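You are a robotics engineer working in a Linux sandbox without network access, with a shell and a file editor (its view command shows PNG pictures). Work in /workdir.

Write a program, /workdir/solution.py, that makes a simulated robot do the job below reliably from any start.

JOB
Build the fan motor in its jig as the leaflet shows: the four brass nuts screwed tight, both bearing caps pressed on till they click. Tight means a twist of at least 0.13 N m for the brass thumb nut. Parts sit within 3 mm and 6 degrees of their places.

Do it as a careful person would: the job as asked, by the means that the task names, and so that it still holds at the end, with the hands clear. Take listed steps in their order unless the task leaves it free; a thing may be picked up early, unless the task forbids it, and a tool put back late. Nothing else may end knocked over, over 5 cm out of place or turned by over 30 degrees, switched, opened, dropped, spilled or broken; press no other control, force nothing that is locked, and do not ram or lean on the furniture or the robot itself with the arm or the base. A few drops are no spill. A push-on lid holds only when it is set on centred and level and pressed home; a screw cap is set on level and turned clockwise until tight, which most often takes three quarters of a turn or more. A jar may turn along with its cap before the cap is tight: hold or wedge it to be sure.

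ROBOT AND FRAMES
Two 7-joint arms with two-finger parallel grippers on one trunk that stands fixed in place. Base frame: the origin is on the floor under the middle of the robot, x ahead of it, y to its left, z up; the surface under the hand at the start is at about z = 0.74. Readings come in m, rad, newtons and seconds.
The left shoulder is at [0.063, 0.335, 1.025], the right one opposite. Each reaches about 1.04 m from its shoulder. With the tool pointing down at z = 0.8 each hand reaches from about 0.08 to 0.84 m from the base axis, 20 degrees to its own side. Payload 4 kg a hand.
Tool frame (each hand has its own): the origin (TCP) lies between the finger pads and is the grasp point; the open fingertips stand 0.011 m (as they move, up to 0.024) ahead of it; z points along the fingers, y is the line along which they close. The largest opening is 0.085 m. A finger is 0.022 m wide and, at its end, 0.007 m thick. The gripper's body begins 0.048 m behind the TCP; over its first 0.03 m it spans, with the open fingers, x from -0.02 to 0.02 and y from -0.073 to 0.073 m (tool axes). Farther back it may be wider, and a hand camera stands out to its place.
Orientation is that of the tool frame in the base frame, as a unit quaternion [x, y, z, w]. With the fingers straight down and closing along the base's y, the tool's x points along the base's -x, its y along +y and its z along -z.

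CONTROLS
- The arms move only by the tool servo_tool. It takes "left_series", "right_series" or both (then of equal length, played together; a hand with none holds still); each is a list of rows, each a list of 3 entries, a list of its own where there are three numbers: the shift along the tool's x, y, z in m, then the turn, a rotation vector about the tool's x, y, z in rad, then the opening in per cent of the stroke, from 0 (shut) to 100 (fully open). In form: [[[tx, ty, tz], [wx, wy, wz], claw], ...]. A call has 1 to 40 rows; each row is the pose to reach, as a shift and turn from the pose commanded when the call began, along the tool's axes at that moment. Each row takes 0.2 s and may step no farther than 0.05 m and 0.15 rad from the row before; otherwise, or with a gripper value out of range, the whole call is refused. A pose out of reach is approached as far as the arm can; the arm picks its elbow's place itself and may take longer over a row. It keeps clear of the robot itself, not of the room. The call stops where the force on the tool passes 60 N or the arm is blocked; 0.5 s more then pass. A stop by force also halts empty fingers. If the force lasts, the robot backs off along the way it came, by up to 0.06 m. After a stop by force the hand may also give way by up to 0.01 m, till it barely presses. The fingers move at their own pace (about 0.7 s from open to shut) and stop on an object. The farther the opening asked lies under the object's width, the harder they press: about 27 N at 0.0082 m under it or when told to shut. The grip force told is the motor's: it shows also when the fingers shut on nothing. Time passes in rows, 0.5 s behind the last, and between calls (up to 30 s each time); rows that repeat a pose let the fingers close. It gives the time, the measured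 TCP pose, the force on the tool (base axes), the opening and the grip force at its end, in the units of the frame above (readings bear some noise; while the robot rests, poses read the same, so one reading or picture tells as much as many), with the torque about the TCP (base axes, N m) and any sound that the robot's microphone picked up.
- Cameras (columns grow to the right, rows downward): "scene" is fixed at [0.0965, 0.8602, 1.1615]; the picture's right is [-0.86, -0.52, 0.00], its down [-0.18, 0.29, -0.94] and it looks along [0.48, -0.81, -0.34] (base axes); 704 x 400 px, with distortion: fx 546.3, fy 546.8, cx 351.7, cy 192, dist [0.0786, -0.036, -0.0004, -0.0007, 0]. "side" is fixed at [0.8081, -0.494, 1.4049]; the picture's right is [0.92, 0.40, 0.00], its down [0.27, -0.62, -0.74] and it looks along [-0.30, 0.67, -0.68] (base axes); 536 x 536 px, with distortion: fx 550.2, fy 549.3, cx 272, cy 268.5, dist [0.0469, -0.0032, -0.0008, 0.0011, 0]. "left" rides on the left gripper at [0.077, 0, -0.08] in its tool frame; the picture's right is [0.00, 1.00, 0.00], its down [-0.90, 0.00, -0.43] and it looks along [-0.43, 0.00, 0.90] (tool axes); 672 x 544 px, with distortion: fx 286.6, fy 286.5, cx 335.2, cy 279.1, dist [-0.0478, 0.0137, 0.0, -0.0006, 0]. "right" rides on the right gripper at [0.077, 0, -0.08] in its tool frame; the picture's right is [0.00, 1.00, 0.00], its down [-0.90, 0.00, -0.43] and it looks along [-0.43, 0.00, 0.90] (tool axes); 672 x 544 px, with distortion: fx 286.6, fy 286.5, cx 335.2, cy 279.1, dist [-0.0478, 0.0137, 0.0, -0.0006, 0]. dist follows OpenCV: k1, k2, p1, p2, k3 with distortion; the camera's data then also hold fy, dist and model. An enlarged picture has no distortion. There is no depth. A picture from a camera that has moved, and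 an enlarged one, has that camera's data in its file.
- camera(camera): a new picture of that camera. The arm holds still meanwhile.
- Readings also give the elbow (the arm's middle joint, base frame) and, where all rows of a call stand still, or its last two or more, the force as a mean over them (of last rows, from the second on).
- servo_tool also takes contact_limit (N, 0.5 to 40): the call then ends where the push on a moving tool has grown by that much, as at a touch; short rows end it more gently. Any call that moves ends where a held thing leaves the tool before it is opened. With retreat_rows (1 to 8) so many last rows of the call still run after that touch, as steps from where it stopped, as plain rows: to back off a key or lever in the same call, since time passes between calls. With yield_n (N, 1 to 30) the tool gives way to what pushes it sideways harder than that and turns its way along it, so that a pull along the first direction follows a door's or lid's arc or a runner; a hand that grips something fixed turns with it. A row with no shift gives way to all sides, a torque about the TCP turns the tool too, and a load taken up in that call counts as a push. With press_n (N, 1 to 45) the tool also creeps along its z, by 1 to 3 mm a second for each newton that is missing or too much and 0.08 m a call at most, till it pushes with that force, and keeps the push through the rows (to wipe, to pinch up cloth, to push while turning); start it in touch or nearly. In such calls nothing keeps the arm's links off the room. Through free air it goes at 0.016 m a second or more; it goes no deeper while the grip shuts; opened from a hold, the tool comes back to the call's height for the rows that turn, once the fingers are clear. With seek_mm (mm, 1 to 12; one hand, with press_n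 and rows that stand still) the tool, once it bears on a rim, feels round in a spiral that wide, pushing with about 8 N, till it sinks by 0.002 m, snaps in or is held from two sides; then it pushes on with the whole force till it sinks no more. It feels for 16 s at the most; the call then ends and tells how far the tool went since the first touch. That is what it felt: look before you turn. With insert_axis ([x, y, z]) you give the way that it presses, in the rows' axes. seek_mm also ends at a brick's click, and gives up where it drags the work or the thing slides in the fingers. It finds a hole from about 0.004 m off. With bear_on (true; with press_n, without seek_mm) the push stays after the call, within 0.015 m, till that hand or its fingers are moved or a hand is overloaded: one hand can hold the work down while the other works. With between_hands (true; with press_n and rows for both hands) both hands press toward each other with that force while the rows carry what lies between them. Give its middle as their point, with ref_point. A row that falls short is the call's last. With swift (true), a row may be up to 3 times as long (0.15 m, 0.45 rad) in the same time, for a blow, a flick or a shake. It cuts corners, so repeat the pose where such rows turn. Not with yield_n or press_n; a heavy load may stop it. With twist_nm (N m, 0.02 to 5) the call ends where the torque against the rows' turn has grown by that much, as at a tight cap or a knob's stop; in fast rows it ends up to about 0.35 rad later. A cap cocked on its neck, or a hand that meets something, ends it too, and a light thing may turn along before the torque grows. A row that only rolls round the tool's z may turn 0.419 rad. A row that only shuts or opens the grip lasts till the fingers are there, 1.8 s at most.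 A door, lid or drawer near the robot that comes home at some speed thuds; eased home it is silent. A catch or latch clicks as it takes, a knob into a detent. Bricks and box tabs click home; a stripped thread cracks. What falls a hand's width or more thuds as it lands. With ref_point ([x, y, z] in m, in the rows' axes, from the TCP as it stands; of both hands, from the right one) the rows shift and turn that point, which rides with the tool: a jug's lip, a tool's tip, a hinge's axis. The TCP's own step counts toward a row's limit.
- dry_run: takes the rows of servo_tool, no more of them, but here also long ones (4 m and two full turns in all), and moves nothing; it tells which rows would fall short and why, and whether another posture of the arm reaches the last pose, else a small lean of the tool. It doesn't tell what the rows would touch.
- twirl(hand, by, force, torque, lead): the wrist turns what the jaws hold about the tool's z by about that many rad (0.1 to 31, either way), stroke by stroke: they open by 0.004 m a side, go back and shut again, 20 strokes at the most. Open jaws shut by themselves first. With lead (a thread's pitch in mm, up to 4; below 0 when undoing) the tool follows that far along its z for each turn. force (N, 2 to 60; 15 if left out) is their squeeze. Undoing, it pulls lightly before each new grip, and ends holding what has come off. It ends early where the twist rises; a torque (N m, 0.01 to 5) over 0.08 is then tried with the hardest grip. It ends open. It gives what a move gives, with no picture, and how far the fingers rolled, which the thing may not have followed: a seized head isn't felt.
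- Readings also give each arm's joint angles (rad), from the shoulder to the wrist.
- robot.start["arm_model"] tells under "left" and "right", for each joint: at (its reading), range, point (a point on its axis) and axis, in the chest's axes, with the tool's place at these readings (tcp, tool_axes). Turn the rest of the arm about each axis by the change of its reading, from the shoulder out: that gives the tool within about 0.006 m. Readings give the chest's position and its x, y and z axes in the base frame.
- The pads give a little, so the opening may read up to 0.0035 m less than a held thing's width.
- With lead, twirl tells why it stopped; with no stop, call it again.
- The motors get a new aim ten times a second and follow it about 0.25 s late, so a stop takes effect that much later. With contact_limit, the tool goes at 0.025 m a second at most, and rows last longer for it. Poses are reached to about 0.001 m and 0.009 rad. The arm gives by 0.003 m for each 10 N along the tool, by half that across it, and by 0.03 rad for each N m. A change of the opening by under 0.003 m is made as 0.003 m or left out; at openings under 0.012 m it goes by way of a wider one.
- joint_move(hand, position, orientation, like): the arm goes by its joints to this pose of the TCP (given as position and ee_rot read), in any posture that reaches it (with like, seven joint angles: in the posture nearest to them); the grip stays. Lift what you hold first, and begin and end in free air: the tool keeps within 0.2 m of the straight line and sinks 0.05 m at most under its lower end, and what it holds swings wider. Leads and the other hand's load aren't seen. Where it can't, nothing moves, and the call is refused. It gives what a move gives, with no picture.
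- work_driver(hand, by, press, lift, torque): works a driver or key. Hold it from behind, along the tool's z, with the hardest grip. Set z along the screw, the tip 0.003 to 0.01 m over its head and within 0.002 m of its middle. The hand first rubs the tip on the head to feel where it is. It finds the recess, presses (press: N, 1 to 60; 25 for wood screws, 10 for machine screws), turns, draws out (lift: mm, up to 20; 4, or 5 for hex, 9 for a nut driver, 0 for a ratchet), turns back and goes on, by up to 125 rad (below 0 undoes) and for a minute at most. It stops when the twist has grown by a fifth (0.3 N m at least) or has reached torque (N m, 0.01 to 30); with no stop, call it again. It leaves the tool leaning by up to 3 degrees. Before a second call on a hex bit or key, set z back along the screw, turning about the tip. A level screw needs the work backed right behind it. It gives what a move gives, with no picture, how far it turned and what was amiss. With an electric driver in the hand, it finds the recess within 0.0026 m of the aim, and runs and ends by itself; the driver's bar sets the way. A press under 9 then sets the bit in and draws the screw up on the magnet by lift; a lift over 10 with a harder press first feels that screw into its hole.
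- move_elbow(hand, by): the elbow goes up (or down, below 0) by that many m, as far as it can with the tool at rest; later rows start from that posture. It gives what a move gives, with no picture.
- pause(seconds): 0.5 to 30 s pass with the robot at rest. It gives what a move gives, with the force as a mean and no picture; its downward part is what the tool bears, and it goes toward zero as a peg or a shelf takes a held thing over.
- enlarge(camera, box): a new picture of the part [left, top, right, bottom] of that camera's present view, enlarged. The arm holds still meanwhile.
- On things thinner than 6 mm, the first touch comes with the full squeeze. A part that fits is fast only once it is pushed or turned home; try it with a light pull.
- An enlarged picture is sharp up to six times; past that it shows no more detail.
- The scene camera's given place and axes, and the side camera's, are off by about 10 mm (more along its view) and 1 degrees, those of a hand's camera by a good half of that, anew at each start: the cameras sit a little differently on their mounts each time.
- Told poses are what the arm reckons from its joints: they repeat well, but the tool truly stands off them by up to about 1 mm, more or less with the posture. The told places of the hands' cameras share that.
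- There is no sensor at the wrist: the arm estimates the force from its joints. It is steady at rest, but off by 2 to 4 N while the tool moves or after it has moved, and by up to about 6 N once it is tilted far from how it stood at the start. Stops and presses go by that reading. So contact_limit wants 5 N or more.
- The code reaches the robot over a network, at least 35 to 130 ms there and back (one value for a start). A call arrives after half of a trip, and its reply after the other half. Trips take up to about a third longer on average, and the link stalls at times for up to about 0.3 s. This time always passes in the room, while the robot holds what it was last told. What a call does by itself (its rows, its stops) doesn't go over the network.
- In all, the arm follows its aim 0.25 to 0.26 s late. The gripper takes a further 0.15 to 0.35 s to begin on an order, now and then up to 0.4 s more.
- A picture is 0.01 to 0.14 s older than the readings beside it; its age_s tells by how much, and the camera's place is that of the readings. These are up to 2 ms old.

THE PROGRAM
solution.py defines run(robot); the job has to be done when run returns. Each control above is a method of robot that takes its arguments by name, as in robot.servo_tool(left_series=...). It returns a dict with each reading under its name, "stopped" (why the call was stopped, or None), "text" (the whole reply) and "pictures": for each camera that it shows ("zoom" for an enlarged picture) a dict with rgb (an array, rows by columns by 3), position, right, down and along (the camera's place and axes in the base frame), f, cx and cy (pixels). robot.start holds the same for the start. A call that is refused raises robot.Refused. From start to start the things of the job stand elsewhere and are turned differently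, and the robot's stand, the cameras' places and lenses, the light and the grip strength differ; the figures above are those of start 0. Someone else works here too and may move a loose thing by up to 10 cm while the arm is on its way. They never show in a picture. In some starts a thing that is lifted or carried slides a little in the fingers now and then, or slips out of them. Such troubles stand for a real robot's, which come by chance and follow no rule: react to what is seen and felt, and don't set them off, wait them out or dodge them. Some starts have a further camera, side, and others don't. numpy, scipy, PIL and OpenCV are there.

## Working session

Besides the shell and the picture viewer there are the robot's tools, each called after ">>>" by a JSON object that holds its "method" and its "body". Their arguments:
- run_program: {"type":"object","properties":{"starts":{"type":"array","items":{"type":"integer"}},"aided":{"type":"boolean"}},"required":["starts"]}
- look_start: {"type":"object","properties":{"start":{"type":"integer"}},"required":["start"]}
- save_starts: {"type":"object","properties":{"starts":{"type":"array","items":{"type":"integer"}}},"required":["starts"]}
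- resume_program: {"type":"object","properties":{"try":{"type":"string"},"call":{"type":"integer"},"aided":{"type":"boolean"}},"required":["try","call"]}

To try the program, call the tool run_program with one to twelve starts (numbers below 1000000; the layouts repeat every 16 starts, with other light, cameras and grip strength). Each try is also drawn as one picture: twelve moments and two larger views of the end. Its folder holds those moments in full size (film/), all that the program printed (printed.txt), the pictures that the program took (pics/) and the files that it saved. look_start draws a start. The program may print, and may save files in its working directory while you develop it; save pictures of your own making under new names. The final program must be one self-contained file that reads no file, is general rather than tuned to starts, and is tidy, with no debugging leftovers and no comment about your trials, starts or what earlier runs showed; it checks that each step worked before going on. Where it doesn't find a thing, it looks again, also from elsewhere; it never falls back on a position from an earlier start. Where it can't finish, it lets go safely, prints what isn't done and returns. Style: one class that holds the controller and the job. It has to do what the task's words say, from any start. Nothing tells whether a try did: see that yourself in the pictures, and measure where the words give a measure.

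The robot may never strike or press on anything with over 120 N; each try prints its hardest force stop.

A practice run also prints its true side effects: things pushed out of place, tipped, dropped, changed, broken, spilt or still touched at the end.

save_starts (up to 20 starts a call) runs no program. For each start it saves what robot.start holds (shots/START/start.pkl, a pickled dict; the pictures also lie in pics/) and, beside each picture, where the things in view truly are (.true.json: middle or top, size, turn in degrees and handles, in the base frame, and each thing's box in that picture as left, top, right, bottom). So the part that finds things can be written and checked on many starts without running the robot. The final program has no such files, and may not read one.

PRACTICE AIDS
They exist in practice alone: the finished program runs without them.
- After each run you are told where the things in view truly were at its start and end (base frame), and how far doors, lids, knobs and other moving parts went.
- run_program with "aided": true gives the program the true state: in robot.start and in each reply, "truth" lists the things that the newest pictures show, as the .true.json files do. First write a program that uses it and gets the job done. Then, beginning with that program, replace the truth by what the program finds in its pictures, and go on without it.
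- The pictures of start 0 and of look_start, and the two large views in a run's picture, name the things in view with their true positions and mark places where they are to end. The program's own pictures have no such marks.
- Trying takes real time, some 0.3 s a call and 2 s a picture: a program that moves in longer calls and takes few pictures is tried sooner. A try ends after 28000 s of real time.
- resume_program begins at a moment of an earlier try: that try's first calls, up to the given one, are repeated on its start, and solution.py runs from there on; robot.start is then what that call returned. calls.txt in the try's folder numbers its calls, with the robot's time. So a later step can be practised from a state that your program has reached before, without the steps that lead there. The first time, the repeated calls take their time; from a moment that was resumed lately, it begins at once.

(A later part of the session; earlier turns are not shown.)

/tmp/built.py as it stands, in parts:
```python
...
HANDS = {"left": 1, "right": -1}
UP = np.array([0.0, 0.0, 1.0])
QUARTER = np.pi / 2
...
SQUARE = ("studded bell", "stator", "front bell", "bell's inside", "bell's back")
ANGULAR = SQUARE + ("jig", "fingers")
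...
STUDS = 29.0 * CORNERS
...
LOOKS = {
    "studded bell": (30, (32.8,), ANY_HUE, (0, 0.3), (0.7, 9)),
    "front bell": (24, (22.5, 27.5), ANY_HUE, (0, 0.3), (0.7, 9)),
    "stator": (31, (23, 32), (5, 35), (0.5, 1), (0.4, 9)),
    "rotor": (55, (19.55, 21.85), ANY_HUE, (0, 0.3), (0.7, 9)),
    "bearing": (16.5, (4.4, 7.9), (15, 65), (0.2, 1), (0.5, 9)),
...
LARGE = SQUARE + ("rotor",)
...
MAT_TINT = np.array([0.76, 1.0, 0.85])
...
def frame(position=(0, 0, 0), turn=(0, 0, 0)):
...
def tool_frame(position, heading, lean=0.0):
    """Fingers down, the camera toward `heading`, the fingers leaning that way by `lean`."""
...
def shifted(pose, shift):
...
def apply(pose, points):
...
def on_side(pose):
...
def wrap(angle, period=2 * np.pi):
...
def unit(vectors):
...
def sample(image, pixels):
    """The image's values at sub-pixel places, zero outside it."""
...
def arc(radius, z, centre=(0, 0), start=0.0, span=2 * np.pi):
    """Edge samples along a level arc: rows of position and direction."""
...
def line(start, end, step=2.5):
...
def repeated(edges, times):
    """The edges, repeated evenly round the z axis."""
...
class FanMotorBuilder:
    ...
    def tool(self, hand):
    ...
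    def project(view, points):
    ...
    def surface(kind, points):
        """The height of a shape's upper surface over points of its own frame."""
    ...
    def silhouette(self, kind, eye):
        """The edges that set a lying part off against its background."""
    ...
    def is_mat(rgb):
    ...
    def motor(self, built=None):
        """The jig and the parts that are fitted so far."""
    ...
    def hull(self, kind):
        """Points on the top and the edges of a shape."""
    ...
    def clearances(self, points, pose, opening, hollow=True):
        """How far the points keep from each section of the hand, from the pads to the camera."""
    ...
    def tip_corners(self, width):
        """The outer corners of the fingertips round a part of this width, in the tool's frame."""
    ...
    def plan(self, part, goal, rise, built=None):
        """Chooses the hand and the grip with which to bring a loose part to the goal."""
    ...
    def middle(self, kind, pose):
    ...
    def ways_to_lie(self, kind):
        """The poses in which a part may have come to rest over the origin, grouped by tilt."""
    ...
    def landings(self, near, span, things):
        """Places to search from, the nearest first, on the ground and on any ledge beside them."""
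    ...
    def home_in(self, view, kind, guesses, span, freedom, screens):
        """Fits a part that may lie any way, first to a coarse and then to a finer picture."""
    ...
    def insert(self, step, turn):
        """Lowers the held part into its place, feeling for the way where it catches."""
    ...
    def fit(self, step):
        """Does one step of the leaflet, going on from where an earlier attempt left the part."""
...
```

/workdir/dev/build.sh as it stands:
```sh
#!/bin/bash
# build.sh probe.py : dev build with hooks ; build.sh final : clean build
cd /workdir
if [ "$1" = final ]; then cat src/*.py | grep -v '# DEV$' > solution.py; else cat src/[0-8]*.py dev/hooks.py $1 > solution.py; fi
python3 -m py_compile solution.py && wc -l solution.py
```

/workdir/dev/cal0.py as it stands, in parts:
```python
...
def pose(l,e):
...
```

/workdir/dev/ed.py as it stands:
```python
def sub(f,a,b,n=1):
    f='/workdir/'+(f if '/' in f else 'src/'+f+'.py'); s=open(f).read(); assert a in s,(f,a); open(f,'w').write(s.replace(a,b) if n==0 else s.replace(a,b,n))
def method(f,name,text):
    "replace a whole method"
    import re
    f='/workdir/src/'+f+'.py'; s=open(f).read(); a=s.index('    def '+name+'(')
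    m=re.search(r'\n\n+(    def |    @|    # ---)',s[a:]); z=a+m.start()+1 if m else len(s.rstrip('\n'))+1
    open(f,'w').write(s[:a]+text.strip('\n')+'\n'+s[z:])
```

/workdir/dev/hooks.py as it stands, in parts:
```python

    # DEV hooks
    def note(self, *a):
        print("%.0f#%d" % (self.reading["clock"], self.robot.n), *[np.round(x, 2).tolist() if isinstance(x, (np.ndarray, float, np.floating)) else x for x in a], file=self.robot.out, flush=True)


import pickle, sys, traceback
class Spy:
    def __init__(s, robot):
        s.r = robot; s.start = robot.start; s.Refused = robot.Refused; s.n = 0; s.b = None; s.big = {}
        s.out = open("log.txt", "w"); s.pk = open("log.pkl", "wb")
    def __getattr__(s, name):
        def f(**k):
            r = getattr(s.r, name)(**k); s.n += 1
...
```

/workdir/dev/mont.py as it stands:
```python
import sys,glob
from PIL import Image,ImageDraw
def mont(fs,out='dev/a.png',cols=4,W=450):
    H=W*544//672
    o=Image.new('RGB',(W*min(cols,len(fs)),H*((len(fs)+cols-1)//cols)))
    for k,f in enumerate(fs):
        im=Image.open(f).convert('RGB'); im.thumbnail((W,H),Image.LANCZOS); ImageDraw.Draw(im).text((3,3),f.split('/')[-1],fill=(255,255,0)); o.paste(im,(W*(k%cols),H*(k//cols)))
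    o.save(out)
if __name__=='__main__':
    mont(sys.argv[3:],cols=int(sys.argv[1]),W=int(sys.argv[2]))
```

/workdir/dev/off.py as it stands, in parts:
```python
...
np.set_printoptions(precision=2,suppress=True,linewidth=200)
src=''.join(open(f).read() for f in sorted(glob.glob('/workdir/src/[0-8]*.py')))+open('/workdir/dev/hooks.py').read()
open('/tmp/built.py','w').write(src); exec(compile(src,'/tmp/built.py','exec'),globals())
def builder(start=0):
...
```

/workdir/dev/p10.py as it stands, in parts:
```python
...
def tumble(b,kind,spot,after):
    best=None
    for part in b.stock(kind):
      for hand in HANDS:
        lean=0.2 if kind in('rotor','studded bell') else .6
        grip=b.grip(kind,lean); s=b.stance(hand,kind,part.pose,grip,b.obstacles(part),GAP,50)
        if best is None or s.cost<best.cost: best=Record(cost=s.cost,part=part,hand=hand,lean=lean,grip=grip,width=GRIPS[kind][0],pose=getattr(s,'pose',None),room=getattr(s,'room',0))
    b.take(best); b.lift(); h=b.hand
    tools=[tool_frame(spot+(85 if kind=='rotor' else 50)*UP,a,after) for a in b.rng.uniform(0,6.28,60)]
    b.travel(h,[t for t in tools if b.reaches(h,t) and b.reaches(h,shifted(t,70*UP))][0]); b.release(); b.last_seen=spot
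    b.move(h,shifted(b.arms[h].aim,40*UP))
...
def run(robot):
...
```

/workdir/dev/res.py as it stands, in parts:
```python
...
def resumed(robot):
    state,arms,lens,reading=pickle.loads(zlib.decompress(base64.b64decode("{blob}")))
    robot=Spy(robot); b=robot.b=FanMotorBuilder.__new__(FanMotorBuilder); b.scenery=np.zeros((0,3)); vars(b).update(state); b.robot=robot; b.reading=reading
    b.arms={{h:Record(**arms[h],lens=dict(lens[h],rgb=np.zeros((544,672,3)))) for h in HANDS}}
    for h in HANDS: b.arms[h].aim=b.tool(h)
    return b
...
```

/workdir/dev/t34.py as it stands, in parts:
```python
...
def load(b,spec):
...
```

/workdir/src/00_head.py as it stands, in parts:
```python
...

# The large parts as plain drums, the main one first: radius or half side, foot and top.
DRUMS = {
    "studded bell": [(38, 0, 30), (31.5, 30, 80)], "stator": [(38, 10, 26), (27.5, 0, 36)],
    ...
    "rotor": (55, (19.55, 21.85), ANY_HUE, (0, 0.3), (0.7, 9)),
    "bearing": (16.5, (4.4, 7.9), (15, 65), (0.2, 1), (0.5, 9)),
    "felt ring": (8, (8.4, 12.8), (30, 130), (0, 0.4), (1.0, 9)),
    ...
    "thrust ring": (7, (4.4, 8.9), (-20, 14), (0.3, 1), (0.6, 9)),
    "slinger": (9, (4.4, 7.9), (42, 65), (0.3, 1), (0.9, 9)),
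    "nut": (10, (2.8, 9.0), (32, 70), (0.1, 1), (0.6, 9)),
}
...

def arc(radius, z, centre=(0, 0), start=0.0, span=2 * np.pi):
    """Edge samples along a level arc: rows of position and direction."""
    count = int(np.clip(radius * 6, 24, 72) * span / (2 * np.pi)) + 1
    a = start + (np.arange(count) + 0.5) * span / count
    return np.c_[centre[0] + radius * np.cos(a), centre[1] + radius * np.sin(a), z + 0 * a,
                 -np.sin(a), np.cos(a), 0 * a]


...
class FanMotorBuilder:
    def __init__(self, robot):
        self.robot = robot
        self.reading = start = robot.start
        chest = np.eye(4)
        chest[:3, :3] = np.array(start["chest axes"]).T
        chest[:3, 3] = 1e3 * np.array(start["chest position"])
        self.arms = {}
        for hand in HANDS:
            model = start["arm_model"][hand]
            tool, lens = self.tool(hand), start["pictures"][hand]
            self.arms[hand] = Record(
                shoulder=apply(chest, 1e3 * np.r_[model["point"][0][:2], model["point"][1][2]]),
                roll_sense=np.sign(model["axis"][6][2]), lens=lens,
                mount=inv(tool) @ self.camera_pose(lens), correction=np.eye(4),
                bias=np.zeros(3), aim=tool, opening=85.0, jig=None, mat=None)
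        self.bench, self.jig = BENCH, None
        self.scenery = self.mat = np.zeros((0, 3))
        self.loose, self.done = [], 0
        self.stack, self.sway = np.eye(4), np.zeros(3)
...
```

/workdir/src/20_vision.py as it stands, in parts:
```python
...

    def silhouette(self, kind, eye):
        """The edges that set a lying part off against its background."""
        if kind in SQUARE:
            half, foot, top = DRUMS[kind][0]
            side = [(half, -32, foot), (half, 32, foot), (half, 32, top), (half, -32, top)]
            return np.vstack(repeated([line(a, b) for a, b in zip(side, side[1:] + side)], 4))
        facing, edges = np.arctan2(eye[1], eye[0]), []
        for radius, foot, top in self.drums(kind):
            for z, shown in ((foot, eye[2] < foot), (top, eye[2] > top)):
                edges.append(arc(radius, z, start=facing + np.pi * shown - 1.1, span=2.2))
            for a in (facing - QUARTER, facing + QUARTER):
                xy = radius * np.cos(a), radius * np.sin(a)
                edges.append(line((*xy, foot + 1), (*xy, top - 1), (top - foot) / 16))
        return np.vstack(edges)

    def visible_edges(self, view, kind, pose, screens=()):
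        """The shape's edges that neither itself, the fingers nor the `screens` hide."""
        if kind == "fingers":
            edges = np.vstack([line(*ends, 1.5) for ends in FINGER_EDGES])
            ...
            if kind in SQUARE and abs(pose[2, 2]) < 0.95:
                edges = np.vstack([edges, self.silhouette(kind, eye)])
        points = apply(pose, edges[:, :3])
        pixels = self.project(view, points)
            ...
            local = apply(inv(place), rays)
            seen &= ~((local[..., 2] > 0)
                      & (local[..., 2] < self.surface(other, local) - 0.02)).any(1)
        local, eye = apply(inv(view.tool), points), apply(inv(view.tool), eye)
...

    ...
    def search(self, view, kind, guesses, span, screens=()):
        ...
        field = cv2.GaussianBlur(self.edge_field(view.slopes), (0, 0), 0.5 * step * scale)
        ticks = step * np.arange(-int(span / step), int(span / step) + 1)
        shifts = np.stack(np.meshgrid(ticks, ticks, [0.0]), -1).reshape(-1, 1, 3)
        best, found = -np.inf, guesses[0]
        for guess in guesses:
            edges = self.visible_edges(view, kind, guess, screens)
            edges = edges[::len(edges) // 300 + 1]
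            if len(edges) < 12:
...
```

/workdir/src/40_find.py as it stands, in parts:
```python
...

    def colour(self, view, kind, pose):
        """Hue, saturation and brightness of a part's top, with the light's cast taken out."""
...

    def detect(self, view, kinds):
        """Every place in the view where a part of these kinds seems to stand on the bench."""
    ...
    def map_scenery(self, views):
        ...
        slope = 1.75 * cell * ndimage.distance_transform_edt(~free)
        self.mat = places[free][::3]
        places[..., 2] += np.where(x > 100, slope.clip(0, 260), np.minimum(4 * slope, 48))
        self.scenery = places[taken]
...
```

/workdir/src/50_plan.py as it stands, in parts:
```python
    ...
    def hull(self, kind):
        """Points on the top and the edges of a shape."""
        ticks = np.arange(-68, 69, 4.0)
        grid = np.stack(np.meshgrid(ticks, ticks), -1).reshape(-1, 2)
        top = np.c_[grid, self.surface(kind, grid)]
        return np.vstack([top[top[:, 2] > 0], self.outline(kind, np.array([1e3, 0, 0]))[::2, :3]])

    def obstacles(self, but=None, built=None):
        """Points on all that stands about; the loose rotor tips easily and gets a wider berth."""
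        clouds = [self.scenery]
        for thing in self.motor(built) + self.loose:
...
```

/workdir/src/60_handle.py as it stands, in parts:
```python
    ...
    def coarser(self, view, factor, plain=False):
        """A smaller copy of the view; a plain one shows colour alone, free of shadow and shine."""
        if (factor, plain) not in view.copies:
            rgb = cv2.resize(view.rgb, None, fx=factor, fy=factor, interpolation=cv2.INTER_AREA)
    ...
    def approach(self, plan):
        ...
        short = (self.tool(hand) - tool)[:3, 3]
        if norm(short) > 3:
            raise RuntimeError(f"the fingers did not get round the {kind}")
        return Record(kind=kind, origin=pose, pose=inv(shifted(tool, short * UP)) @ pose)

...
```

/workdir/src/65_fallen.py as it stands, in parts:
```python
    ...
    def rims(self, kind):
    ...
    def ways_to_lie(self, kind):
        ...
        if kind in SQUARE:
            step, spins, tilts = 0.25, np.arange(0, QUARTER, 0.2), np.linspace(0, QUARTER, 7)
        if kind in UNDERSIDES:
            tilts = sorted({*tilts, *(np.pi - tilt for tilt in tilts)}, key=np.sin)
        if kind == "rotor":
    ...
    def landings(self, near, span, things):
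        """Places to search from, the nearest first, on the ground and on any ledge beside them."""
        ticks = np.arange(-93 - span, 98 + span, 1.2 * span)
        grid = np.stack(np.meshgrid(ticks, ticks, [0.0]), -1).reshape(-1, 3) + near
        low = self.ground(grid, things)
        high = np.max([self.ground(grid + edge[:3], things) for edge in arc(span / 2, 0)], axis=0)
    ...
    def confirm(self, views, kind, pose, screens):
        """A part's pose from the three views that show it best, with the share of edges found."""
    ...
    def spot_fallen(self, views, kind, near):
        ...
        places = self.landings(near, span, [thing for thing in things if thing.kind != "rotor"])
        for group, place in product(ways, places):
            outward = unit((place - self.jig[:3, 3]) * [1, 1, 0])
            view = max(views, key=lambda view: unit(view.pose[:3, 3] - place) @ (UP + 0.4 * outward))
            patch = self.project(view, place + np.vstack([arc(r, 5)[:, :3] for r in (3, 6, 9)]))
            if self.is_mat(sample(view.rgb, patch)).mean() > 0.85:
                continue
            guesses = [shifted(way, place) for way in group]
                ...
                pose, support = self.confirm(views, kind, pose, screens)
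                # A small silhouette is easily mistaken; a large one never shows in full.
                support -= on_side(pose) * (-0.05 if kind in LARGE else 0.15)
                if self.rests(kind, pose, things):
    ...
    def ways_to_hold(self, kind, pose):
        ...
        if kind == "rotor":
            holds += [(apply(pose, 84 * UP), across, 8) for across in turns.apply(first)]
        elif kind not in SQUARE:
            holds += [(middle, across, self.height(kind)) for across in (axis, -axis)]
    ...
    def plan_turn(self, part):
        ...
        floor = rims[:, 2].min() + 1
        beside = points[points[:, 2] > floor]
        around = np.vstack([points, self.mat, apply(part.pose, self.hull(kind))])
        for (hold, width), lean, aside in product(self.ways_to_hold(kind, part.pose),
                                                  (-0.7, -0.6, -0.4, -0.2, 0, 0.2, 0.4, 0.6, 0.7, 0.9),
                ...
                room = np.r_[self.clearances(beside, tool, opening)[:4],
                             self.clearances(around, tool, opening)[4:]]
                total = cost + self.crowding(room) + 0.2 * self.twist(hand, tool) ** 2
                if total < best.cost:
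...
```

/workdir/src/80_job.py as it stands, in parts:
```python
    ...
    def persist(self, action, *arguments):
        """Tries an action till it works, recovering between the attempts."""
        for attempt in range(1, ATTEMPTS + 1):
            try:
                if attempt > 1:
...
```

View /workdir/dev/a.png

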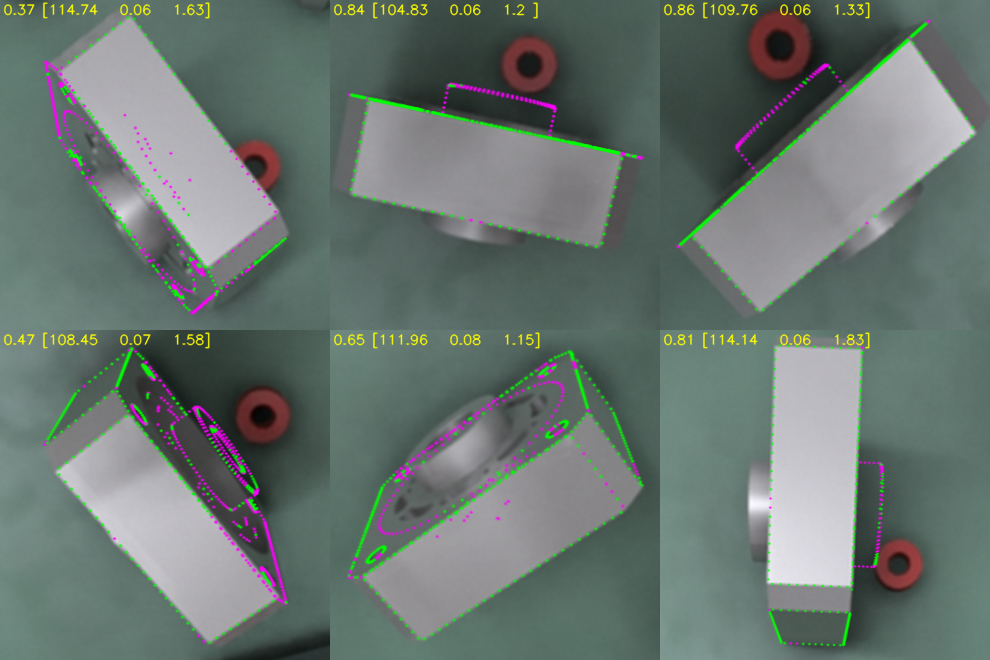

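```bash
cd /workdir; python3 - <<'E'
import sys,re; sys.path.insert(0,'dev')
from ed import *
sub('20_vision','''                edges = np.vstack([edges, self.silhouette(kind, eye)])
''','''                squareness = unit(eye - self.middle(kind, pose)) @ pose[:3, 2]
                thinning = int(0.6 / (squareness ** 2 + 0.06)) or 1
                edges = np.vstack([edges[::thinning], self.silhouette(kind, eye)])
''')
sub('65_fallen','''            patch = self.project(view, place + np.vstack([arc(r, 5)[:, :3] for r in (3, 6, 9)]))
            if self.is_mat(sample(view.rgb, patch)).mean() > 0.85:
''','''            if self.is_mat(sample(view.rgb, self.project(view, place + patch))).mean() > 0.85:
''')
sub('65_fallen','''        for group, place in product(ways, places):
''','''        patch = np.vstack([arc(share * span, 5)[:, :3] for share in (0.25, 0.5, 0.75)])
        for group, place in product(ways, places):
''')
sub('00_head','(15, 65)','(15, 78)'); sub('00_head','(42, 65)','(42, 78)'); sub('00_head','(32, 70)','(32, 78)')
E
python3 dev/t36.py 324:106:032 -74 232 38; cp dev/a.png dev/a2.png;  python3 dev/t36.py 325:94:032 -159 -118 38; python3 dev/t36.py 320:268:032 -209 -81 8 | head -4; python3 dev/mont.py 2 800 dev/a2.png dev/a.png
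```

```text
front bell {(-74, 232, 38, 90)}
g89 [ -3.  18. -38.] mat 0.96 | [ 2. -4.  1.] 89° 0.76 col [111.91   0.08   1.15] | [ 2. -3.  1.] 91° 0.89 rests True
g89 [ -3. -19. -38.] mat 0.00 | [ 6. -8. -0.] 97° 0.79 col [113.74   0.06   1.58] | [ 3. -6.  2.] 93° 0.67 rests True
g105 [ -3.  18. -38.] mat 0.96 | [ -3. -13.  10.] 105° 0.34 col [99.98  0.07  1.33] | [ -5. -14.  10.] 102° 0.26 rests True
g74 [ -3. -19. -38.] mat 0.00 | [ 10. -10.   4.] 76° 0.65 col [112.65   0.06   1.57] | [ 9. -8. 14.] 84° 0.22 rests False
g105 [ -3. -19. -38.] mat 0.00 | [ 10. -10.   4.] 103° 0.74 col [112.72   0.06   1.57] | [ 9. -9. 14.] 100° 0.20 rests False
g135 [ -3.  18. -38.] mat 0.96 | [  0. -10.  -4.] 131° 0.41 col [99.37  0.07  1.22] | [ 1. -6.  1.] 128° 0.13 rests True
g74 [ -3.  18. -38.] mat 0.96 | [  6. -13.   3.] 73° 0.38 col [102.79   0.07   1.31] | [  7. -13.  -2.] 75° 0.12 rests True
front bell {(-159, -118, 38, 90)}
g89 [ -6.  25. -38.] mat 0.89 | [ 9. -2. -0.] 83° 0.80 col [115.     0.06   1.7 ] | [ 5. -1. -3.] 89° 0.82 rests True
g89 [ -6. -11. -38.] mat 0.00 | [8. 4. 4.] 89° 0.72 col [98.02  0.07  1.87] | [ 6.  1. 11.] 89° 0.47 rests True
g74 [ -6. -11. -38.] mat 0.00 | [  1. -20.  10.] 78° 0.49 col [98.07  0.07  1.85] | [  5. -16.   3.] 76° 0.35 rests True
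g105 [ -6. -11. -38.] mat 0.00 | [ -1. -28.  14.] 103° 0.41 col [114.62   0.09   0.88] | [ -1. -26.  16.] 104° 0.32 rests True
g105 [ -6.  25. -38.] mat 0.89 | [19.  6.  4.] 101° 0.38 col [114.31   0.06   1.69] | [15.  1.  8.] 101° 0.30 rests True
g74 [ -6.  25. -38.] mat 0.89 | [11. -3. 11.] 77° 0.55 col [115.81   0.06   1.69] | [13. -1. 15.] 77° 0.25 rests False
g135 [ -6.  25. -38.] mat 0.89 | [1. 7. 2.] 128° 0.29 col [128.21   0.1    1.27] | [ 3.  5. -3.] 125° 0.16 rests True
bearing {(-209, -81, 8, 0), (-172, 33, 8, 0)}
g0 [-5. -2. -8.] mat 0.33 | [ 0.  0. -1.] 0° 0.63 col [66.61  0.46  1.46] | [-0. -0. -0.] 0° 0.77 rests True
g0 [ 9. -2. -8.] mat 0.57 | [ 0.  0. -1.] 0° 0.63 col [66.61  0.46  1.46] | [-0. -0. -0.] 0° 0.77 rests True
g20 [-5. -2. -8.] mat 0.33 | [1. 1. 1.] 13° 0.72 col [66.17  0.45  1.45] | [1. 1. 2.] 13° 0.64 rests True
```

View /workdir/dev/a.png

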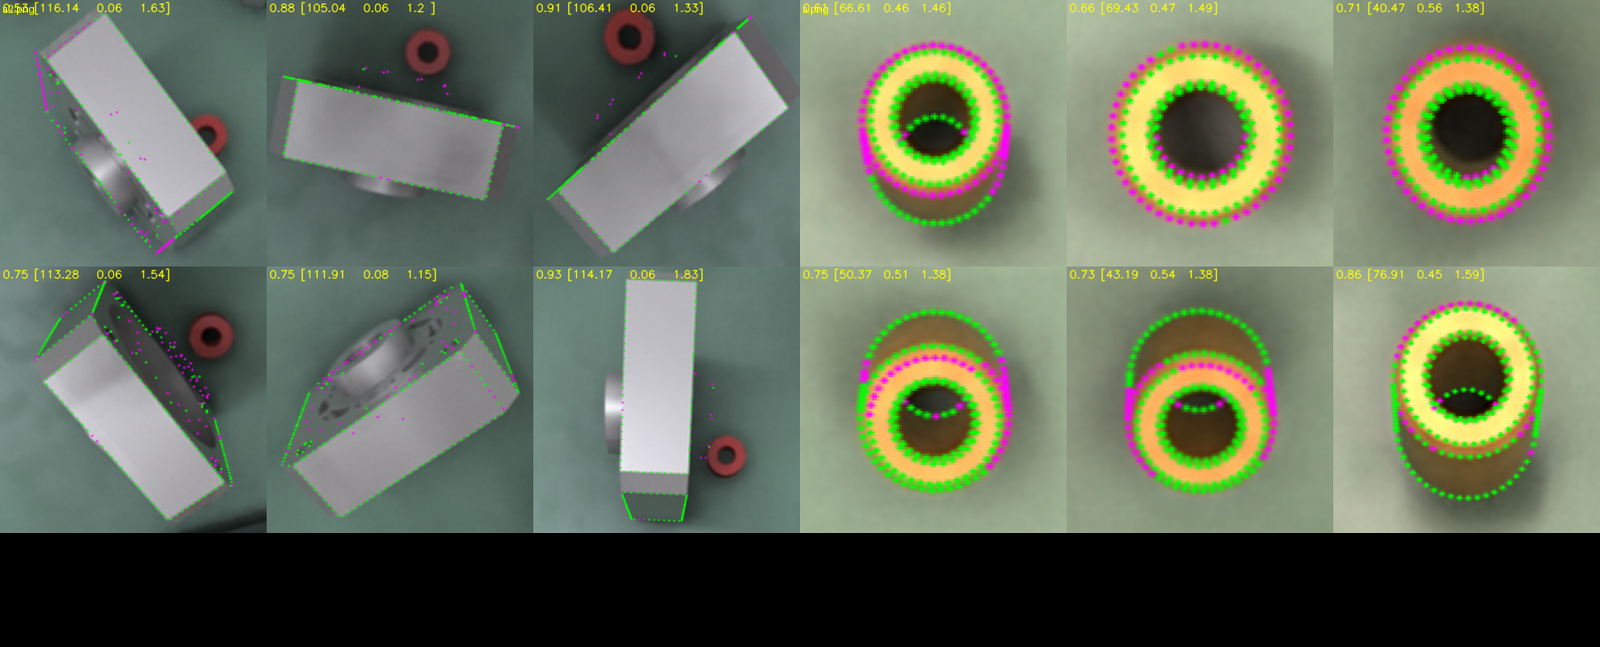

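```bash
cd /workdir; python3 - <<'E'
import sys,re; sys.path.insert(0,'dev')
from ed import *
sub('00_head',', 78), (',', 85), (',0)
method('20_vision','silhouette','''
    def silhouette(self, kind, eye):
        """The edges that set a lying part off against its background."""
        facing, edges, drums, centres = np.arctan2(eye[1], eye[0]), [], self.drums(kind), [(0, 0)]
        if kind in SQUARE:
            (half, foot, top), *drums = drums
            side = [(half, -32, foot), (half, 32, foot), (half, 32, top), (half, -32, top)]
            edges = repeated([line(a, b) for a, b in zip(side, side[1:] + side)], 4)
        if kind == "studded bell":
            drums, centres = [(2.4, 31, 79)], STUDS
        for (radius, foot, top), centre in product(drums, centres):
            for z, shown in ((foot, eye[2] < foot), (top, eye[2] > top)):
                edges.append(arc(radius, z, centre, facing + np.pi * shown - 1.1, 2.2))
            for a in (facing - QUARTER, facing + QUARTER):
                xy = centre + radius * np.array([np.cos(a), np.sin(a)])
                edges.append(line((*xy, foot + 1), (*xy, top - 1), (top - foot) / 16))
        return np.vstack(edges)
''')
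sub('20_vision','self.silhouette(kind, eye)])','self.silhouette(kind, apply(inv(pose), eye))])')
sub('20_vision','((local[..., 2] > 0)\n','((local[..., 2] > OVERHANGS.get(other, 0))\n')
sub('00_head','''
# The large parts as plain drums''','''OVERHANGS = {"bell's inside": 9, "bell's back": 50}

# The large parts as plain drums''')
E
python3 dev/t36.py 324:106:032 -74 232 38 | head -5; cp dev/a.png dev/a2.png;  python3 dev/t36.py 325:94:032 -159 -118 38 | head -5; python3 dev/mont.py 2 800 dev/a2.png dev/a.png
```

```text
front bell {(-74, 232, 38, 90)}
g89 [ -3.  18. -38.] mat 0.96 | [ 2. -4.  1.] 89° 0.72 col [110.11   0.07   1.21] | [ 1. -3.  1.] 91° 0.81 rests True
g89 [ -3. -19. -38.] mat 0.00 | [ 6. -8. -0.] 97° 0.74 col [113.74   0.06   1.58] | [ 4. -6.  4.] 93° 0.61 rests True
g105 [ -3. -19. -38.] mat 0.00 | [  7. -12.   1.] 103° 0.69 col [114.33   0.06   1.57] | [  5. -10.  12.] 101° 0.32 rests False
g105 [ -3.  18. -38.] mat 0.96 | [ -2. -11.  11.] 103° 0.37 col [101.65   0.07   1.33] | [ -5. -13.  13.] 102° 0.26 rests True
front bell {(-159, -118, 38, 90)}
g89 [ -6.  25. -38.] mat 0.89 | [ 9. -2. -0.] 83° 0.71 col [115.13   0.06   1.7 ] | [ 5. -1.  5.] 89° 0.73 rests True
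g89 [ -6. -11. -38.] mat 0.00 | [8. 4. 5.] 90° 0.62 col [98.26  0.07  1.87] | [ 6.  2. 11.] 91° 0.51 rests True
g74 [ -6. -11. -38.] mat 0.00 | [  1. -20.  10.] 78° 0.50 col [98.62  0.07  1.85] | [  4. -16.   4.] 77° 0.33 rests True
g105 [ -6.  25. -38.] mat 0.89 | [20.  6.  6.] 103° 0.31 col [116.72   0.06   1.68] | [18.  2. 12.] 102° 0.24 rests True
```

View /workdir/dev/a.png

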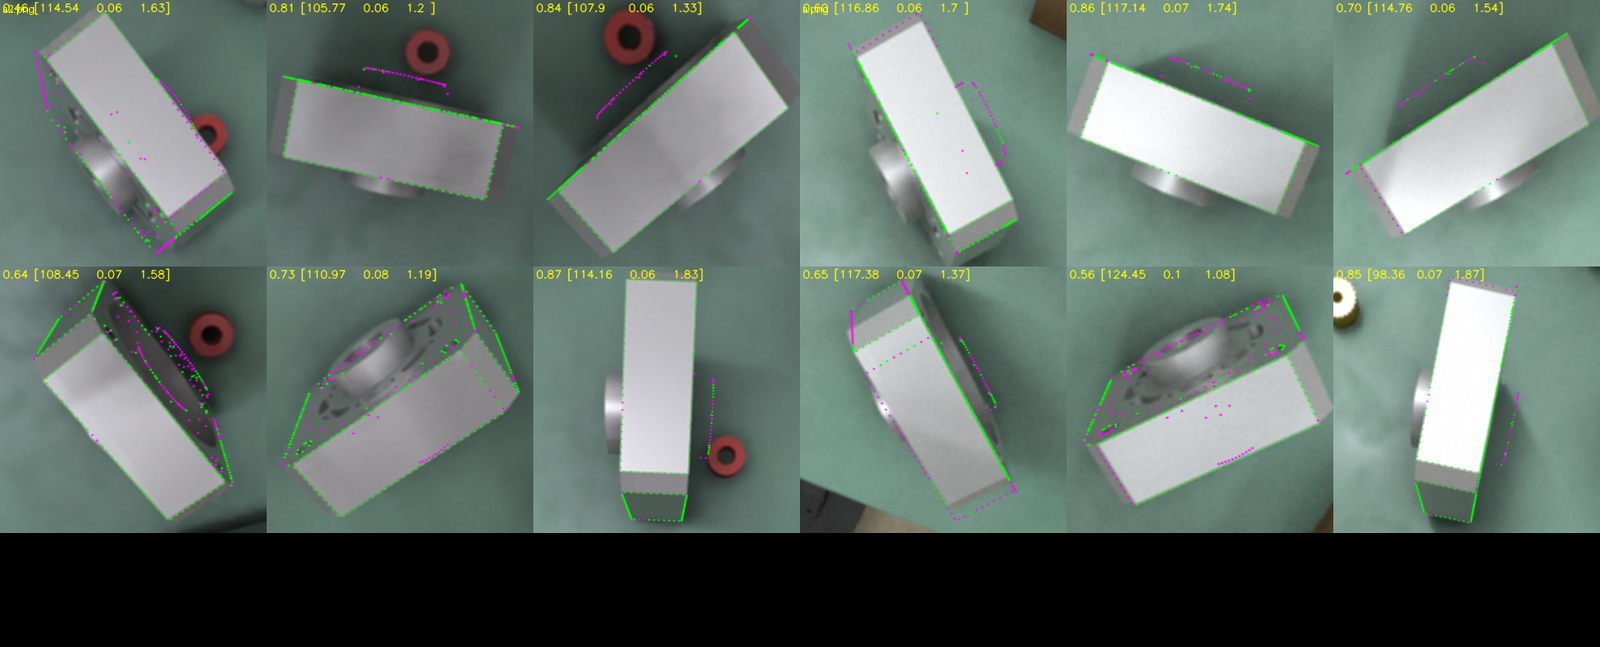

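```bash
cd /workdir; python3 - <<'E'
import sys,re; sys.path.insert(0,'dev')
from ed import *
if 'either way round' not in open('src/65_fallen.py').read():
  sub('65_fallen','''                # A small silhouette''','''                if kind in SQUARE and on_side(pose):    # its box looks the same either way round
                    mirrored = pose @ frame(2 * self.middle(kind, np.eye(4)), (np.pi, 0, 0))
                    pose, support = max((self.confirm(views, kind, guess, screens)
                                         for guess in (pose, mirrored)), key=lambda fit: fit[1])
                # A small silhouette''')
  sub('65_fallen','''            holds += [(apply(pose, 84 * UP), across, 8) for across in turns.apply(first)]
''','''            holds += [(apply(pose, z * UP), across, 8)
                      for across in turns.apply(first) for z in (12, 84)]
''')
  sub('65_fallen','''        beside = points[points[:, 2] > floor]
        around = np.vstack([points, self.mat, apply(part.pose, self.hull(kind))])
''','''        beside, own = points[points[:, 2] > floor], apply(part.pose, self.hull(kind))
        below = np.vstack([points, lattice(np.arange(-120, 121, 8), rims[0], self.bench)])
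''')
  sub('65_fallen','''                             self.clearances(around, tool, opening)[4:]]
''','''                             self.clearances(below, tool, opening)[4:]]
                room = np.minimum(room, self.clearances(own, tool, opening) + 2)
''')
  sub('65_fallen','''        ticks = np.arange(-93 - span, 98 + span, 1.2 * span)
        grid = np.stack(np.meshgrid(ticks, ticks, [0.0]), -1).reshape(-1, 3) + near
''','''        grid = lattice(np.arange(-93 - span, 98 + span, 1.2 * span), near)
''')
  sub('00_head','''def arc(''','''def lattice(ticks, centre=(0, 0), z=0.0):
    """Points of a level square grid."""
    return np.stack(np.meshgrid(centre[0] + ticks, centre[1] + ticks, [z]), -1).reshape(-1, 3)


def arc(''')
  sub('20_vision','''        ticks = step * np.arange(-int(span / step), int(span / step) + 1)
        shifts = np.stack(np.meshgrid(ticks, ticks, [0.0]), -1).reshape(-1, 1, 3)
''','''        shifts = lattice(step * np.arange(-int(span / step), int(span / step) + 1))[:, None]
''')
  sub('50_plan','''        ticks = np.arange(-68, 69, 4.0)
        grid = np.stack(np.meshgrid(ticks, ticks), -1).reshape(-1, 2)
        top = np.c_[grid, self.surface(kind, grid)]
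''','''        top = lattice(np.arange(-68, 69, 4.0))
        top[:, 2] = self.surface(kind, top)
''')
  sub('40_find','''        self.mat = places[free][::3]
''','''        inland = cell * ndimage.distance_transform_edt(ndimage.binary_fill_holes(free)) > 50
        self.mat = places[free & inland][::3]
''')
E
cat dev/t8.py | head -30; ls runs/027_start200/pics | head -3; python3 dev/t34.py 324:106:032 325:94:032 304:78 320:268:032
```

```text
# planner on all layouts from truth
from t6 import *
def things(s):
    th={}
    for f in glob.glob(f'shots/{s%16}/pics/*.true.json'):
        for t in json.load(open(f))['things']: th[(t['name'],tuple(t['centre']))]=Record(kind=names[t['name']],pose=upright(np.r_[1e3*np.array(t['centre'][:2]),740],np.radians(t['yaw'])))
    return list(th.values())
# jig places read off the mosaic
J=[(228,157),(765,135),(1271,140),(1745,113),(318,398),(772,420),(1246,397),(1814,400),(293,747),(771,729),(1273,748),(1727,725),(292,1010),(806,1008),(1270,965),(1789,1028)]
if __name__=='__main__':
 for s in range(16):
    b=builder(s); u,v=J[s]; jx,jy=950-(v-283*(s//4))*2.3,600-(u%500)*2.3
    b.jig=upright((jx,jy,740)); b.motor=[Record(kind='jig',pose=b.jig)]; b.loose=things(s)
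    g=np.stack(np.meshgrid(np.arange(-30,31,4.),np.arange(-35,36,4.),[48]),-1).reshape(-1,3); b.scenery=g+(jx-35,jy-168,740)
    out=[]; t=time.time()
    for st in STEPS:
        goal=b.jig@frame(st.place); c=[p for p in b.loose if p.kind==st.kind]
        if c:
            pl,p=min(((b.plan(p,goal,max(st.entry,90 if st.kind=='rotor' else 60)-st.place[2]+20),p) for p in c),key=lambda t:t[0].cost); b.loose=[q for q in b.loose if q is not p]
            if pl.cost>4: out.append('%s %.0f'%(st.kind,pl.cost)+(' %s l%.2f r%.0f/%.0f%s'%(pl.hand[0],pl.lean,pl.pick.room,pl.place.room,'H'*int(pl.pick.hidden)) if pl.cost<1e9 else ''))
        b.motor.append(Record(kind=st.kind,pose=goal))
    print(s,round(jx),round(jy),'%.0fs'%(time.time()-t),' | '.join(out))
000_left.json
000_left.png
000_right.json
Still running in the background as job /tmp/bash_jobs.1000/91129d307b29 (pid 16583).
```

```bash
cd /workdir; cat /tmp/bash_jobs.1000/91129d307b29/stdout | tail -4 | cut -c1-200; kill -- -$(cat /tmp/bash_jobs.1000/91129d307b29/pid); cat > /tmp/prof.py <<'E'
import sys; sys.path.insert(0,'dev')
from t34 import *
import cProfile,pstats
b=builder(0); views,kind,near,ts=load(b,'324:106:032')
things=b.motor()+[p for p in b.loose if p.kind!=kind]; screens=[(t.kind,t.pose) for t in things if t.kind in ANGULAR]
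ways=b.ways_to_lie(kind); print([len(g) for g in ways]); P=b.landings(near,30.4,things); print(len(P))
cProfile.run('for p in P[:3]: b.home_in(views[1],kind,[shifted(w,p) for w in ways[-1]],30.4,1,screens)','/tmp/pr')
pstats.Stats('/tmp/pr').sort_stats('cumtime').print_stats(14)
E
python3 /tmp/prof.py | cut -c1-130 | grep -v '^$'
```

```text
    print(s,round(jx),round(jy),'%.0fs'%(time.time()-t),' | '.join(out))
000_left.json
000_left.png
000_right.json
[8, 8, 56, 56, 104, 104, 144, 144, 176, 176, 200, 200, 208]
63
Thu Dec 24 22:33:46 2026    /tmp/pr
         1978386 function calls in 5.377 seconds
   Ordered by: cumulative time
   List reduced from 203 to 14 due to restriction <14>
   ncalls  tottime  percall  cumtime  percall filename:lineno(function)
        1    0.000    0.000    5.377    5.377 {built-in method builtins.exec}
        1    0.000    0.000    5.377    5.377 <string>:1(<module>)
        3    0.000    0.000    5.370    1.790 /tmp/built.py:1303(home_in)
        3    1.144    0.381    5.048    1.683 /tmp/built.py:591(search)
      678    0.348    0.001    2.793    0.004 /tmp/built.py:540(visible_edges)
      678    0.023    0.000    1.242    0.002 /tmp/built.py:479(outline)
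    10036    0.220    0.000    0.735    0.000 /tmp/built.py:201(arc)
      732    0.006    0.000    0.674    0.001 /tmp/built.py:189(sample)
      732    0.635    0.001    0.635    0.001 {remap}
     2982    0.584    0.000    0.588    0.000 /tmp/built.py:436(project)
      678    0.037    0.000    0.489    0.001 /tmp/built.py:523(silhouette)
     2034    0.037    0.000    0.482    0.000 /tmp/built.py:220(repeated)
      678    0.032    0.000    0.468    0.001 /tmp/built.py:482(turned)
```

```bash
cd /workdir; python3 - <<'E'
import sys,re; sys.path.insert(0,'dev')
from ed import *
sub('20_vision','edges[::len(edges) // 300 + 1]','edges[::int(len(edges) / min(300, 220 * scale)) + 1]')
sub('65_fallen','''            step, spins, tilts = 0.25, np.arange(0, QUARTER, 0.2), np.linspace(0, QUARTER, 7)
''','''            step, spins = 0.25, np.arange(0, QUARTER, 0.2)
            tilts = [0, QUARTER, 0.26, 0.52, 0.78, 1.04, 1.3]
''')
sub('65_fallen','''sorted({*tilts, *(np.pi - tilt for tilt in tilts)}, key=np.sin)''','''dict.fromkeys(either for tilt in tilts for either in (tilt, np.pi - tilt))''')
s=open('src/40_find.py').read(); a=s.index('    def colour('); z=s.index('    def detect(')
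open('src/40_find.py','w').write(s[:a]+'''    def has_colour(self, view, kind, rgb, shaded):
        """Which pixels have the part's colour, once the light's cast is taken out."""
        hsv = cv2.cvtColor(np.float32([rgb / self.arms[view.hand].mat * MAT_TINT]),
                           cv2.COLOR_RGB2HSV)[0]
        hsv[:, 0] = wrap(hsv[:, 0], 360)
        low, high = np.transpose(LOOKS[kind][2:])
        return ((low <= hsv) & (hsv <= high))[:, :2 if shaded else 3].all(1)

    def colour_fits(self, view, kind, pose, shaded=False):
        """Whether the part's top shows its colour; in the shade, brightness does not count."""
        z, radii = LOOKS[kind][:2]
        radius = {"studded bell": 35, "front bell": 33, "rotor": 13}.get(kind, np.mean(radii))
        if on_side(pose) and kind != "stator":
            radius, z = 0.55 * self.radius(kind), np.mean(self.drums(kind)[0][1:])
        rgb = sample(view.rgb, self.project(view, apply(pose, arc(radius, z)[:, :3])))
        return self.has_colour(view, kind, np.median(rgb, axis=0, keepdims=True), shaded)[0]

'''+s[z:])
sub('dev/hooks.py','''    # DEV hooks
''','''    # DEV hooks
    def colour(self, view, kind, pose):
        z, radii = LOOKS[kind][:2]
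        radius = {"studded bell": 35, "front bell": 33, "rotor": 13}.get(kind, np.mean(radii))
        if on_side(pose) and kind != "stator":
            radius, z = 0.55 * self.radius(kind), np.mean(self.drums(kind)[0][1:])
        pixels = self.project(view, apply(pose, arc(radius, z)[:, :3]))
        rgb = np.median(sample(view.rgb, pixels), axis=0) / self.arms[view.hand].mat * MAT_TINT
        hue, saturation, value = cv2.cvtColor(np.float32([[rgb]]), cv2.COLOR_RGB2HSV)[0, 0]
        return wrap(hue, 360), saturation, value

''')
sub('65_fallen','''            if self.is_mat(sample(view.rgb, self.project(view, place + patch))).mean() > 0.85:
''','''            rgb = sample(view.rgb, self.project(view, place + patch))
            if np.mean(self.has_colour(view, kind, rgb, shaded=True) & ~self.is_mat(rgb)) < 0.12:
''')
E
echo "324:106:032 325:94:032 324:78:032 320:268:032 320:111:032 320:241:032 321:87:032 322:76:032 323:78:032 326:96:032 327:68:032 $(cat dev/specs.txt)" > dev/specs2.txt
nohup python3 dev/t34.py $(cat dev/specs2.txt) > /tmp/t34.out 2>&1 &
sleep 420; cut -c1-190 /tmp/t34.out
```

```text
324:106:032 front bell {(-74, 232, 38, 90)} | -73,229,39 91° 0.86 | n=1 16s
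325:94:032 front bell {(-159, -118, 38, 90)} | -155,-120,38 89° 0.91; -157,-119,44 93° 0.48 | n=1 11s
324:78:032 front bell {(-84, 112, 16, 180)} | -83,112,21 179° 0.93; -83,112,21 0° 0.54 | n=1 12s
320:268:032 bearing {(-209, -81, 8, 0), (-172, 33, 8, 0)} | -209,-81,8 0° 0.77; -208,-80,10 13° 0.64; -207,-78,11 29° 0.54 | n=1 37s
320:111:032 rotor {(-94, -159, 20, 106)} | -99,-147,24 106° 0.73; -99,-147,23 72° 0.59 | n=1 61s
320:241:032 bearing {(-172, 33, 8, 0), (-193, -55, 8, 90)} | -171,33,8 1° 0.80; -193,-56,7 89° 0.70; -195,-56,13 79° 0.63; -168,31,12 26° 0.50 | n=2 36s
321:87:032 rotor {(64, 211, 34, 92)} | 62,200,38 94° 0.48 | n=0 35s
322:76:032 blue cap {(-167, 20, 15, 90)} | -167,21,15 89° 0.81; -167,19,13 112° 0.54; -167,20,15 69° 0.53; -167,19,20 128° 0.48 | n=1 7s
323:78:032 rotor {(-98, -82, 22, 90)} | -107,-73,22 90° 0.71; -106,-74,26 75° 0.53 | n=1 35s
326:96:032 rotor {(-153, 52, 22, 90)} | -140,49,22 89° 0.77; -138,49,19 101° 0.52; -162,53,23 103° 0.49 | n=1 40s
327:68:032 rotor {(-2, 234, 22, 90)} | 3,222,21 90° 0.78 | n=1 49s
300:116 felt ring {(-152, 173, 4, 0)} | -154,173,5 4° 0.86; -154,173,6 23° 0.55 | n=1 10s
300:173 blue cap {(-90, -28, 5, 0)} | -90,-28,4 2° 0.91 | n=1 13s
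300:297 front bell {(-45, -31, 67, 74)} |  | n=0 228s
301:78 studded bell {(16, 116, 40, 0)} | 16,116,15 0° 0.91 | n=1 1s
301:186 stator {(-56, 31, 51, 52)} | -56,31,51 51° 0.95 | n=1 12s
302:147 blue cap {(-56, 48, 22, 0)} | -57,48,21 0° 0.94; -58,48,22 48° 0.60 | n=1 18s
302:204 stator {(-61, 121, 19, 0)} | -63,121,18 0° 0.94 | n=1 0s
302:311 front bell {(45, -156, 16, 0)} | 45,-155,11 0° 0.95 | n=1 1s
302:369 nut {(-75, -91, 6, 0)} | -76,-91,5 0° 0.94; -23,1,96 38° 0.87; -76,-93,4 15° 0.78; -23,1,94 27° 0.72 | n=2 15s
303:88 studded bell {(66, 136, 40, 0)} | 66,135,15 0° 0.88 | n=1 2s
303:178 bearing {(-145, -77, 10, 140)} | -145,-77,9 39° 0.90; -67,-136,7 93° 0.51; -150,-75,15 16° 0.47; -149,-75,9 14° 0.47 | n=1 44s
303:492 felt ring {(-62, -81, 3, 0), (-51, 51, 19, 0)} | -52,51,20 0° 0.96; -51,50,20 21° 0.63 | n=1 52s
303:560 blue cap {(-75, 103, 5, 0)} | -75,102,4 1° 0.96; -74,102,9 22° 0.72; -76,103,10 160° 0.49 | n=1 18s
303:615 stator {(-36, 102, 21, 5)} | -36,102,20 5° 0.95 | n=1 0s
303:722 front bell {(-116, 5, 15, 180)} | -116,5,20 179° 0.94 | n=1 9s
304:78 studded bell {(-15, 113, 76, 0)} | -15,113,51 0° 0.89 | n=1 1s
304:171 blue cap set() |  | n=0 0s
304:225 stator {(12, 214, 18, 180)} |  | n=0 0s
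```

```bash
cd /workdir; python3 - <<'E'
import sys,re; sys.path.insert(0,'dev')
from ed import *
sub('00_head','self.scenery = self.mat = np.zeros((0, 3))','self.scenery = self.mat = self.bumps = np.zeros((0, 3))')
sub('50_plan','clouds = [self.scenery]','clouds = [self.scenery, self.bumps]')
sub('60_handle','''        if norm(short) > 3:
''','''        if norm(short) > 3:
            self.bumps = np.r_[self.bumps, apply(self.tool(hand), self.tip_corners(plan.width - 7))]
''')
sub('80_job','''        """Tries an action till it works, recovering between the attempts."""
''','''        """Tries an action till it works, recovering between the attempts."""
        self.bumps = np.zeros((0, 3))
''')
sub('dev/p10.py','''    tools=[tool_frame(spot+(85 if kind=='rotor' else 50)*UP,a,after) for a in b.rng.uniform(0,6.28,60)]''','''    tools=[tool_frame(spot+(85 if kind=='rotor' else 50)*UP+(0,HANDS[h]*d,0),a,after) for d in range(0,400,30) for a in b.rng.uniform(0,6.28,60)]''')
sub('dev/res.py','b.scenery=np.zeros','b.scenery=b.bumps=np.zeros')
E
sleep 400; tail -n +30 /tmp/t34.out | cut -c1-190 
```

```text
304:297 spacer {(72, -64, 5, 0)} | 71,-63,6 5° 0.86; 73,-64,7 59° 0.55; 10,-45,30 87° 0.52 | n=1 53s
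304:352 thrust ring {(-55, 42, 20, 180)} | -55,42,22 5° 0.83; -55,42,22 56° 0.57 | n=1 3s
304:426 nut {(-29, -10, 95, 90), (-85, 3, 5, 0)} | -85,4,4 5° 0.84; -28,-10,94 89° 0.80; -85,3,9 18° 0.76; -85,2,6 65° 0.60 | n=2 27s
304:541 nut set() |  | n=0 24s
305:90 studded bell {(52, 171, 40, 0)} | 52,172,14 0° 0.90 | n=1 1s
305:204 stator {(-105, 75, 20, 5)} | -105,75,20 4° 0.95 | n=1 0s
305:298 thrust ring {(0, 113, 4, 0)} | 0,113,3 0° 0.94; 0,113,5 12° 0.86; 0,113,4 58° 0.66; 0,112,7 29° 0.66 | n=1 3s
305:354 front bell {(126, -130, 15, 0)} | 126,-130,12 0° 0.93 | n=1 3s
305:430 nut {(30, 29, 95, 0), (-129, -63, 4, 0), (104, -63, 4, 0)} | -129,-62,6 6° 0.88 | n=1 27s
305:503 nut {(30, 29, 95, 0), (-29, -29, 95, 0), (105, -49, 4, 180)} | 104,-50,7 4° 0.86 | n=1 39s
305:666 bearing {(-67, -74, 7, 90), (1, 0, 27, 0)} | -68,-76,9 74° 0.67; -68,-76,11 51° 0.62 | n=1 51s
305:765 black cap {(79, 62, 5, 180)} | 79,62,5 179° 0.94; 79,62,5 163° 0.57; 3,0,109 156° 0.47; 79,62,7 9° 0.47 | n=1 115s
306:151 stator {(-174, 266, 18, 0)} | -174,266,18 0° 0.95 | n=1 0s
306:208 rotor {(-77, 76, 24, 82)} | -86,85,22 79° 0.63; 32,-14,87 96° 0.53 | n=1 65s
307:88 studded bell {(-54, 63, 59, 15)} | -49,58,35 14° 0.89 | n=1 104s
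308:123 felt ring {(-95, 71, 7, 22)} | -95,72,8 21° 0.89 | n=1 37s
309:96 bearing {(-9, 34, 54, 0)} | -9,35,54 0° 0.84; -7,34,55 17° 0.65; -5,33,58 36° 0.55 | n=1 57s
309:173 blue cap {(4, 114, 5, 180)} | 4,114,4 179° 0.94; 4,115,5 166° 0.61; 4,116,7 142° 0.60; 5,114,5 15° 0.52 | n=1 28s
309:269 blue cap {(-134, -93, 5, 0)} | -134,-92,6 3° 0.91; -135,-93,12 160° 0.47 | n=1 21s
309:365 spacer {(-134, 77, 5, 0)} | -134,78,8 5° 0.88; -84,2,8 61° 0.58; -86,3,13 64° 0.52; -84,2,9 36° 0.51 | n=1 27s
309:420 thrust ring {(48, 277, 4, 0)} | 48,277,5 6° 0.87 | n=1 5s
309:474 front bell {(24, -116, 26, 149)} | 25,-114,30 149° 0.95 | n=1 57s
310:78 studded bell {(-89, 102, 47, 13)} | -87,97,22 12° 0.90 | n=1 44s
311:138 blue cap {(-82, 182, 8, 166)} | -81,182,9 166° 0.92; -81,182,5 8° 0.64; -82,182,9 59° 0.59; -82,181,9 117° 0.54 | n=1 15s
```

```bash
cd /workdir; tail -n +54 /tmp/t34.out | cut -c1-190; pkill -f dev/t34.py; python3 - <<'E'
import sys,re; sys.path.insert(0,'dev')
from ed import *
sub('60_handle','''        if (factor, plain) not in view.copies:''','''        if factor == 1 and not plain:
            return view
        if (factor, plain) not in view.copies:''')
sub('65_fallen','(-0.05 if kind in LARGE','(-0.08 if kind in LARGE')
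E
dev/build.sh dev/p10.py
```

```text
1912 solution.py
```

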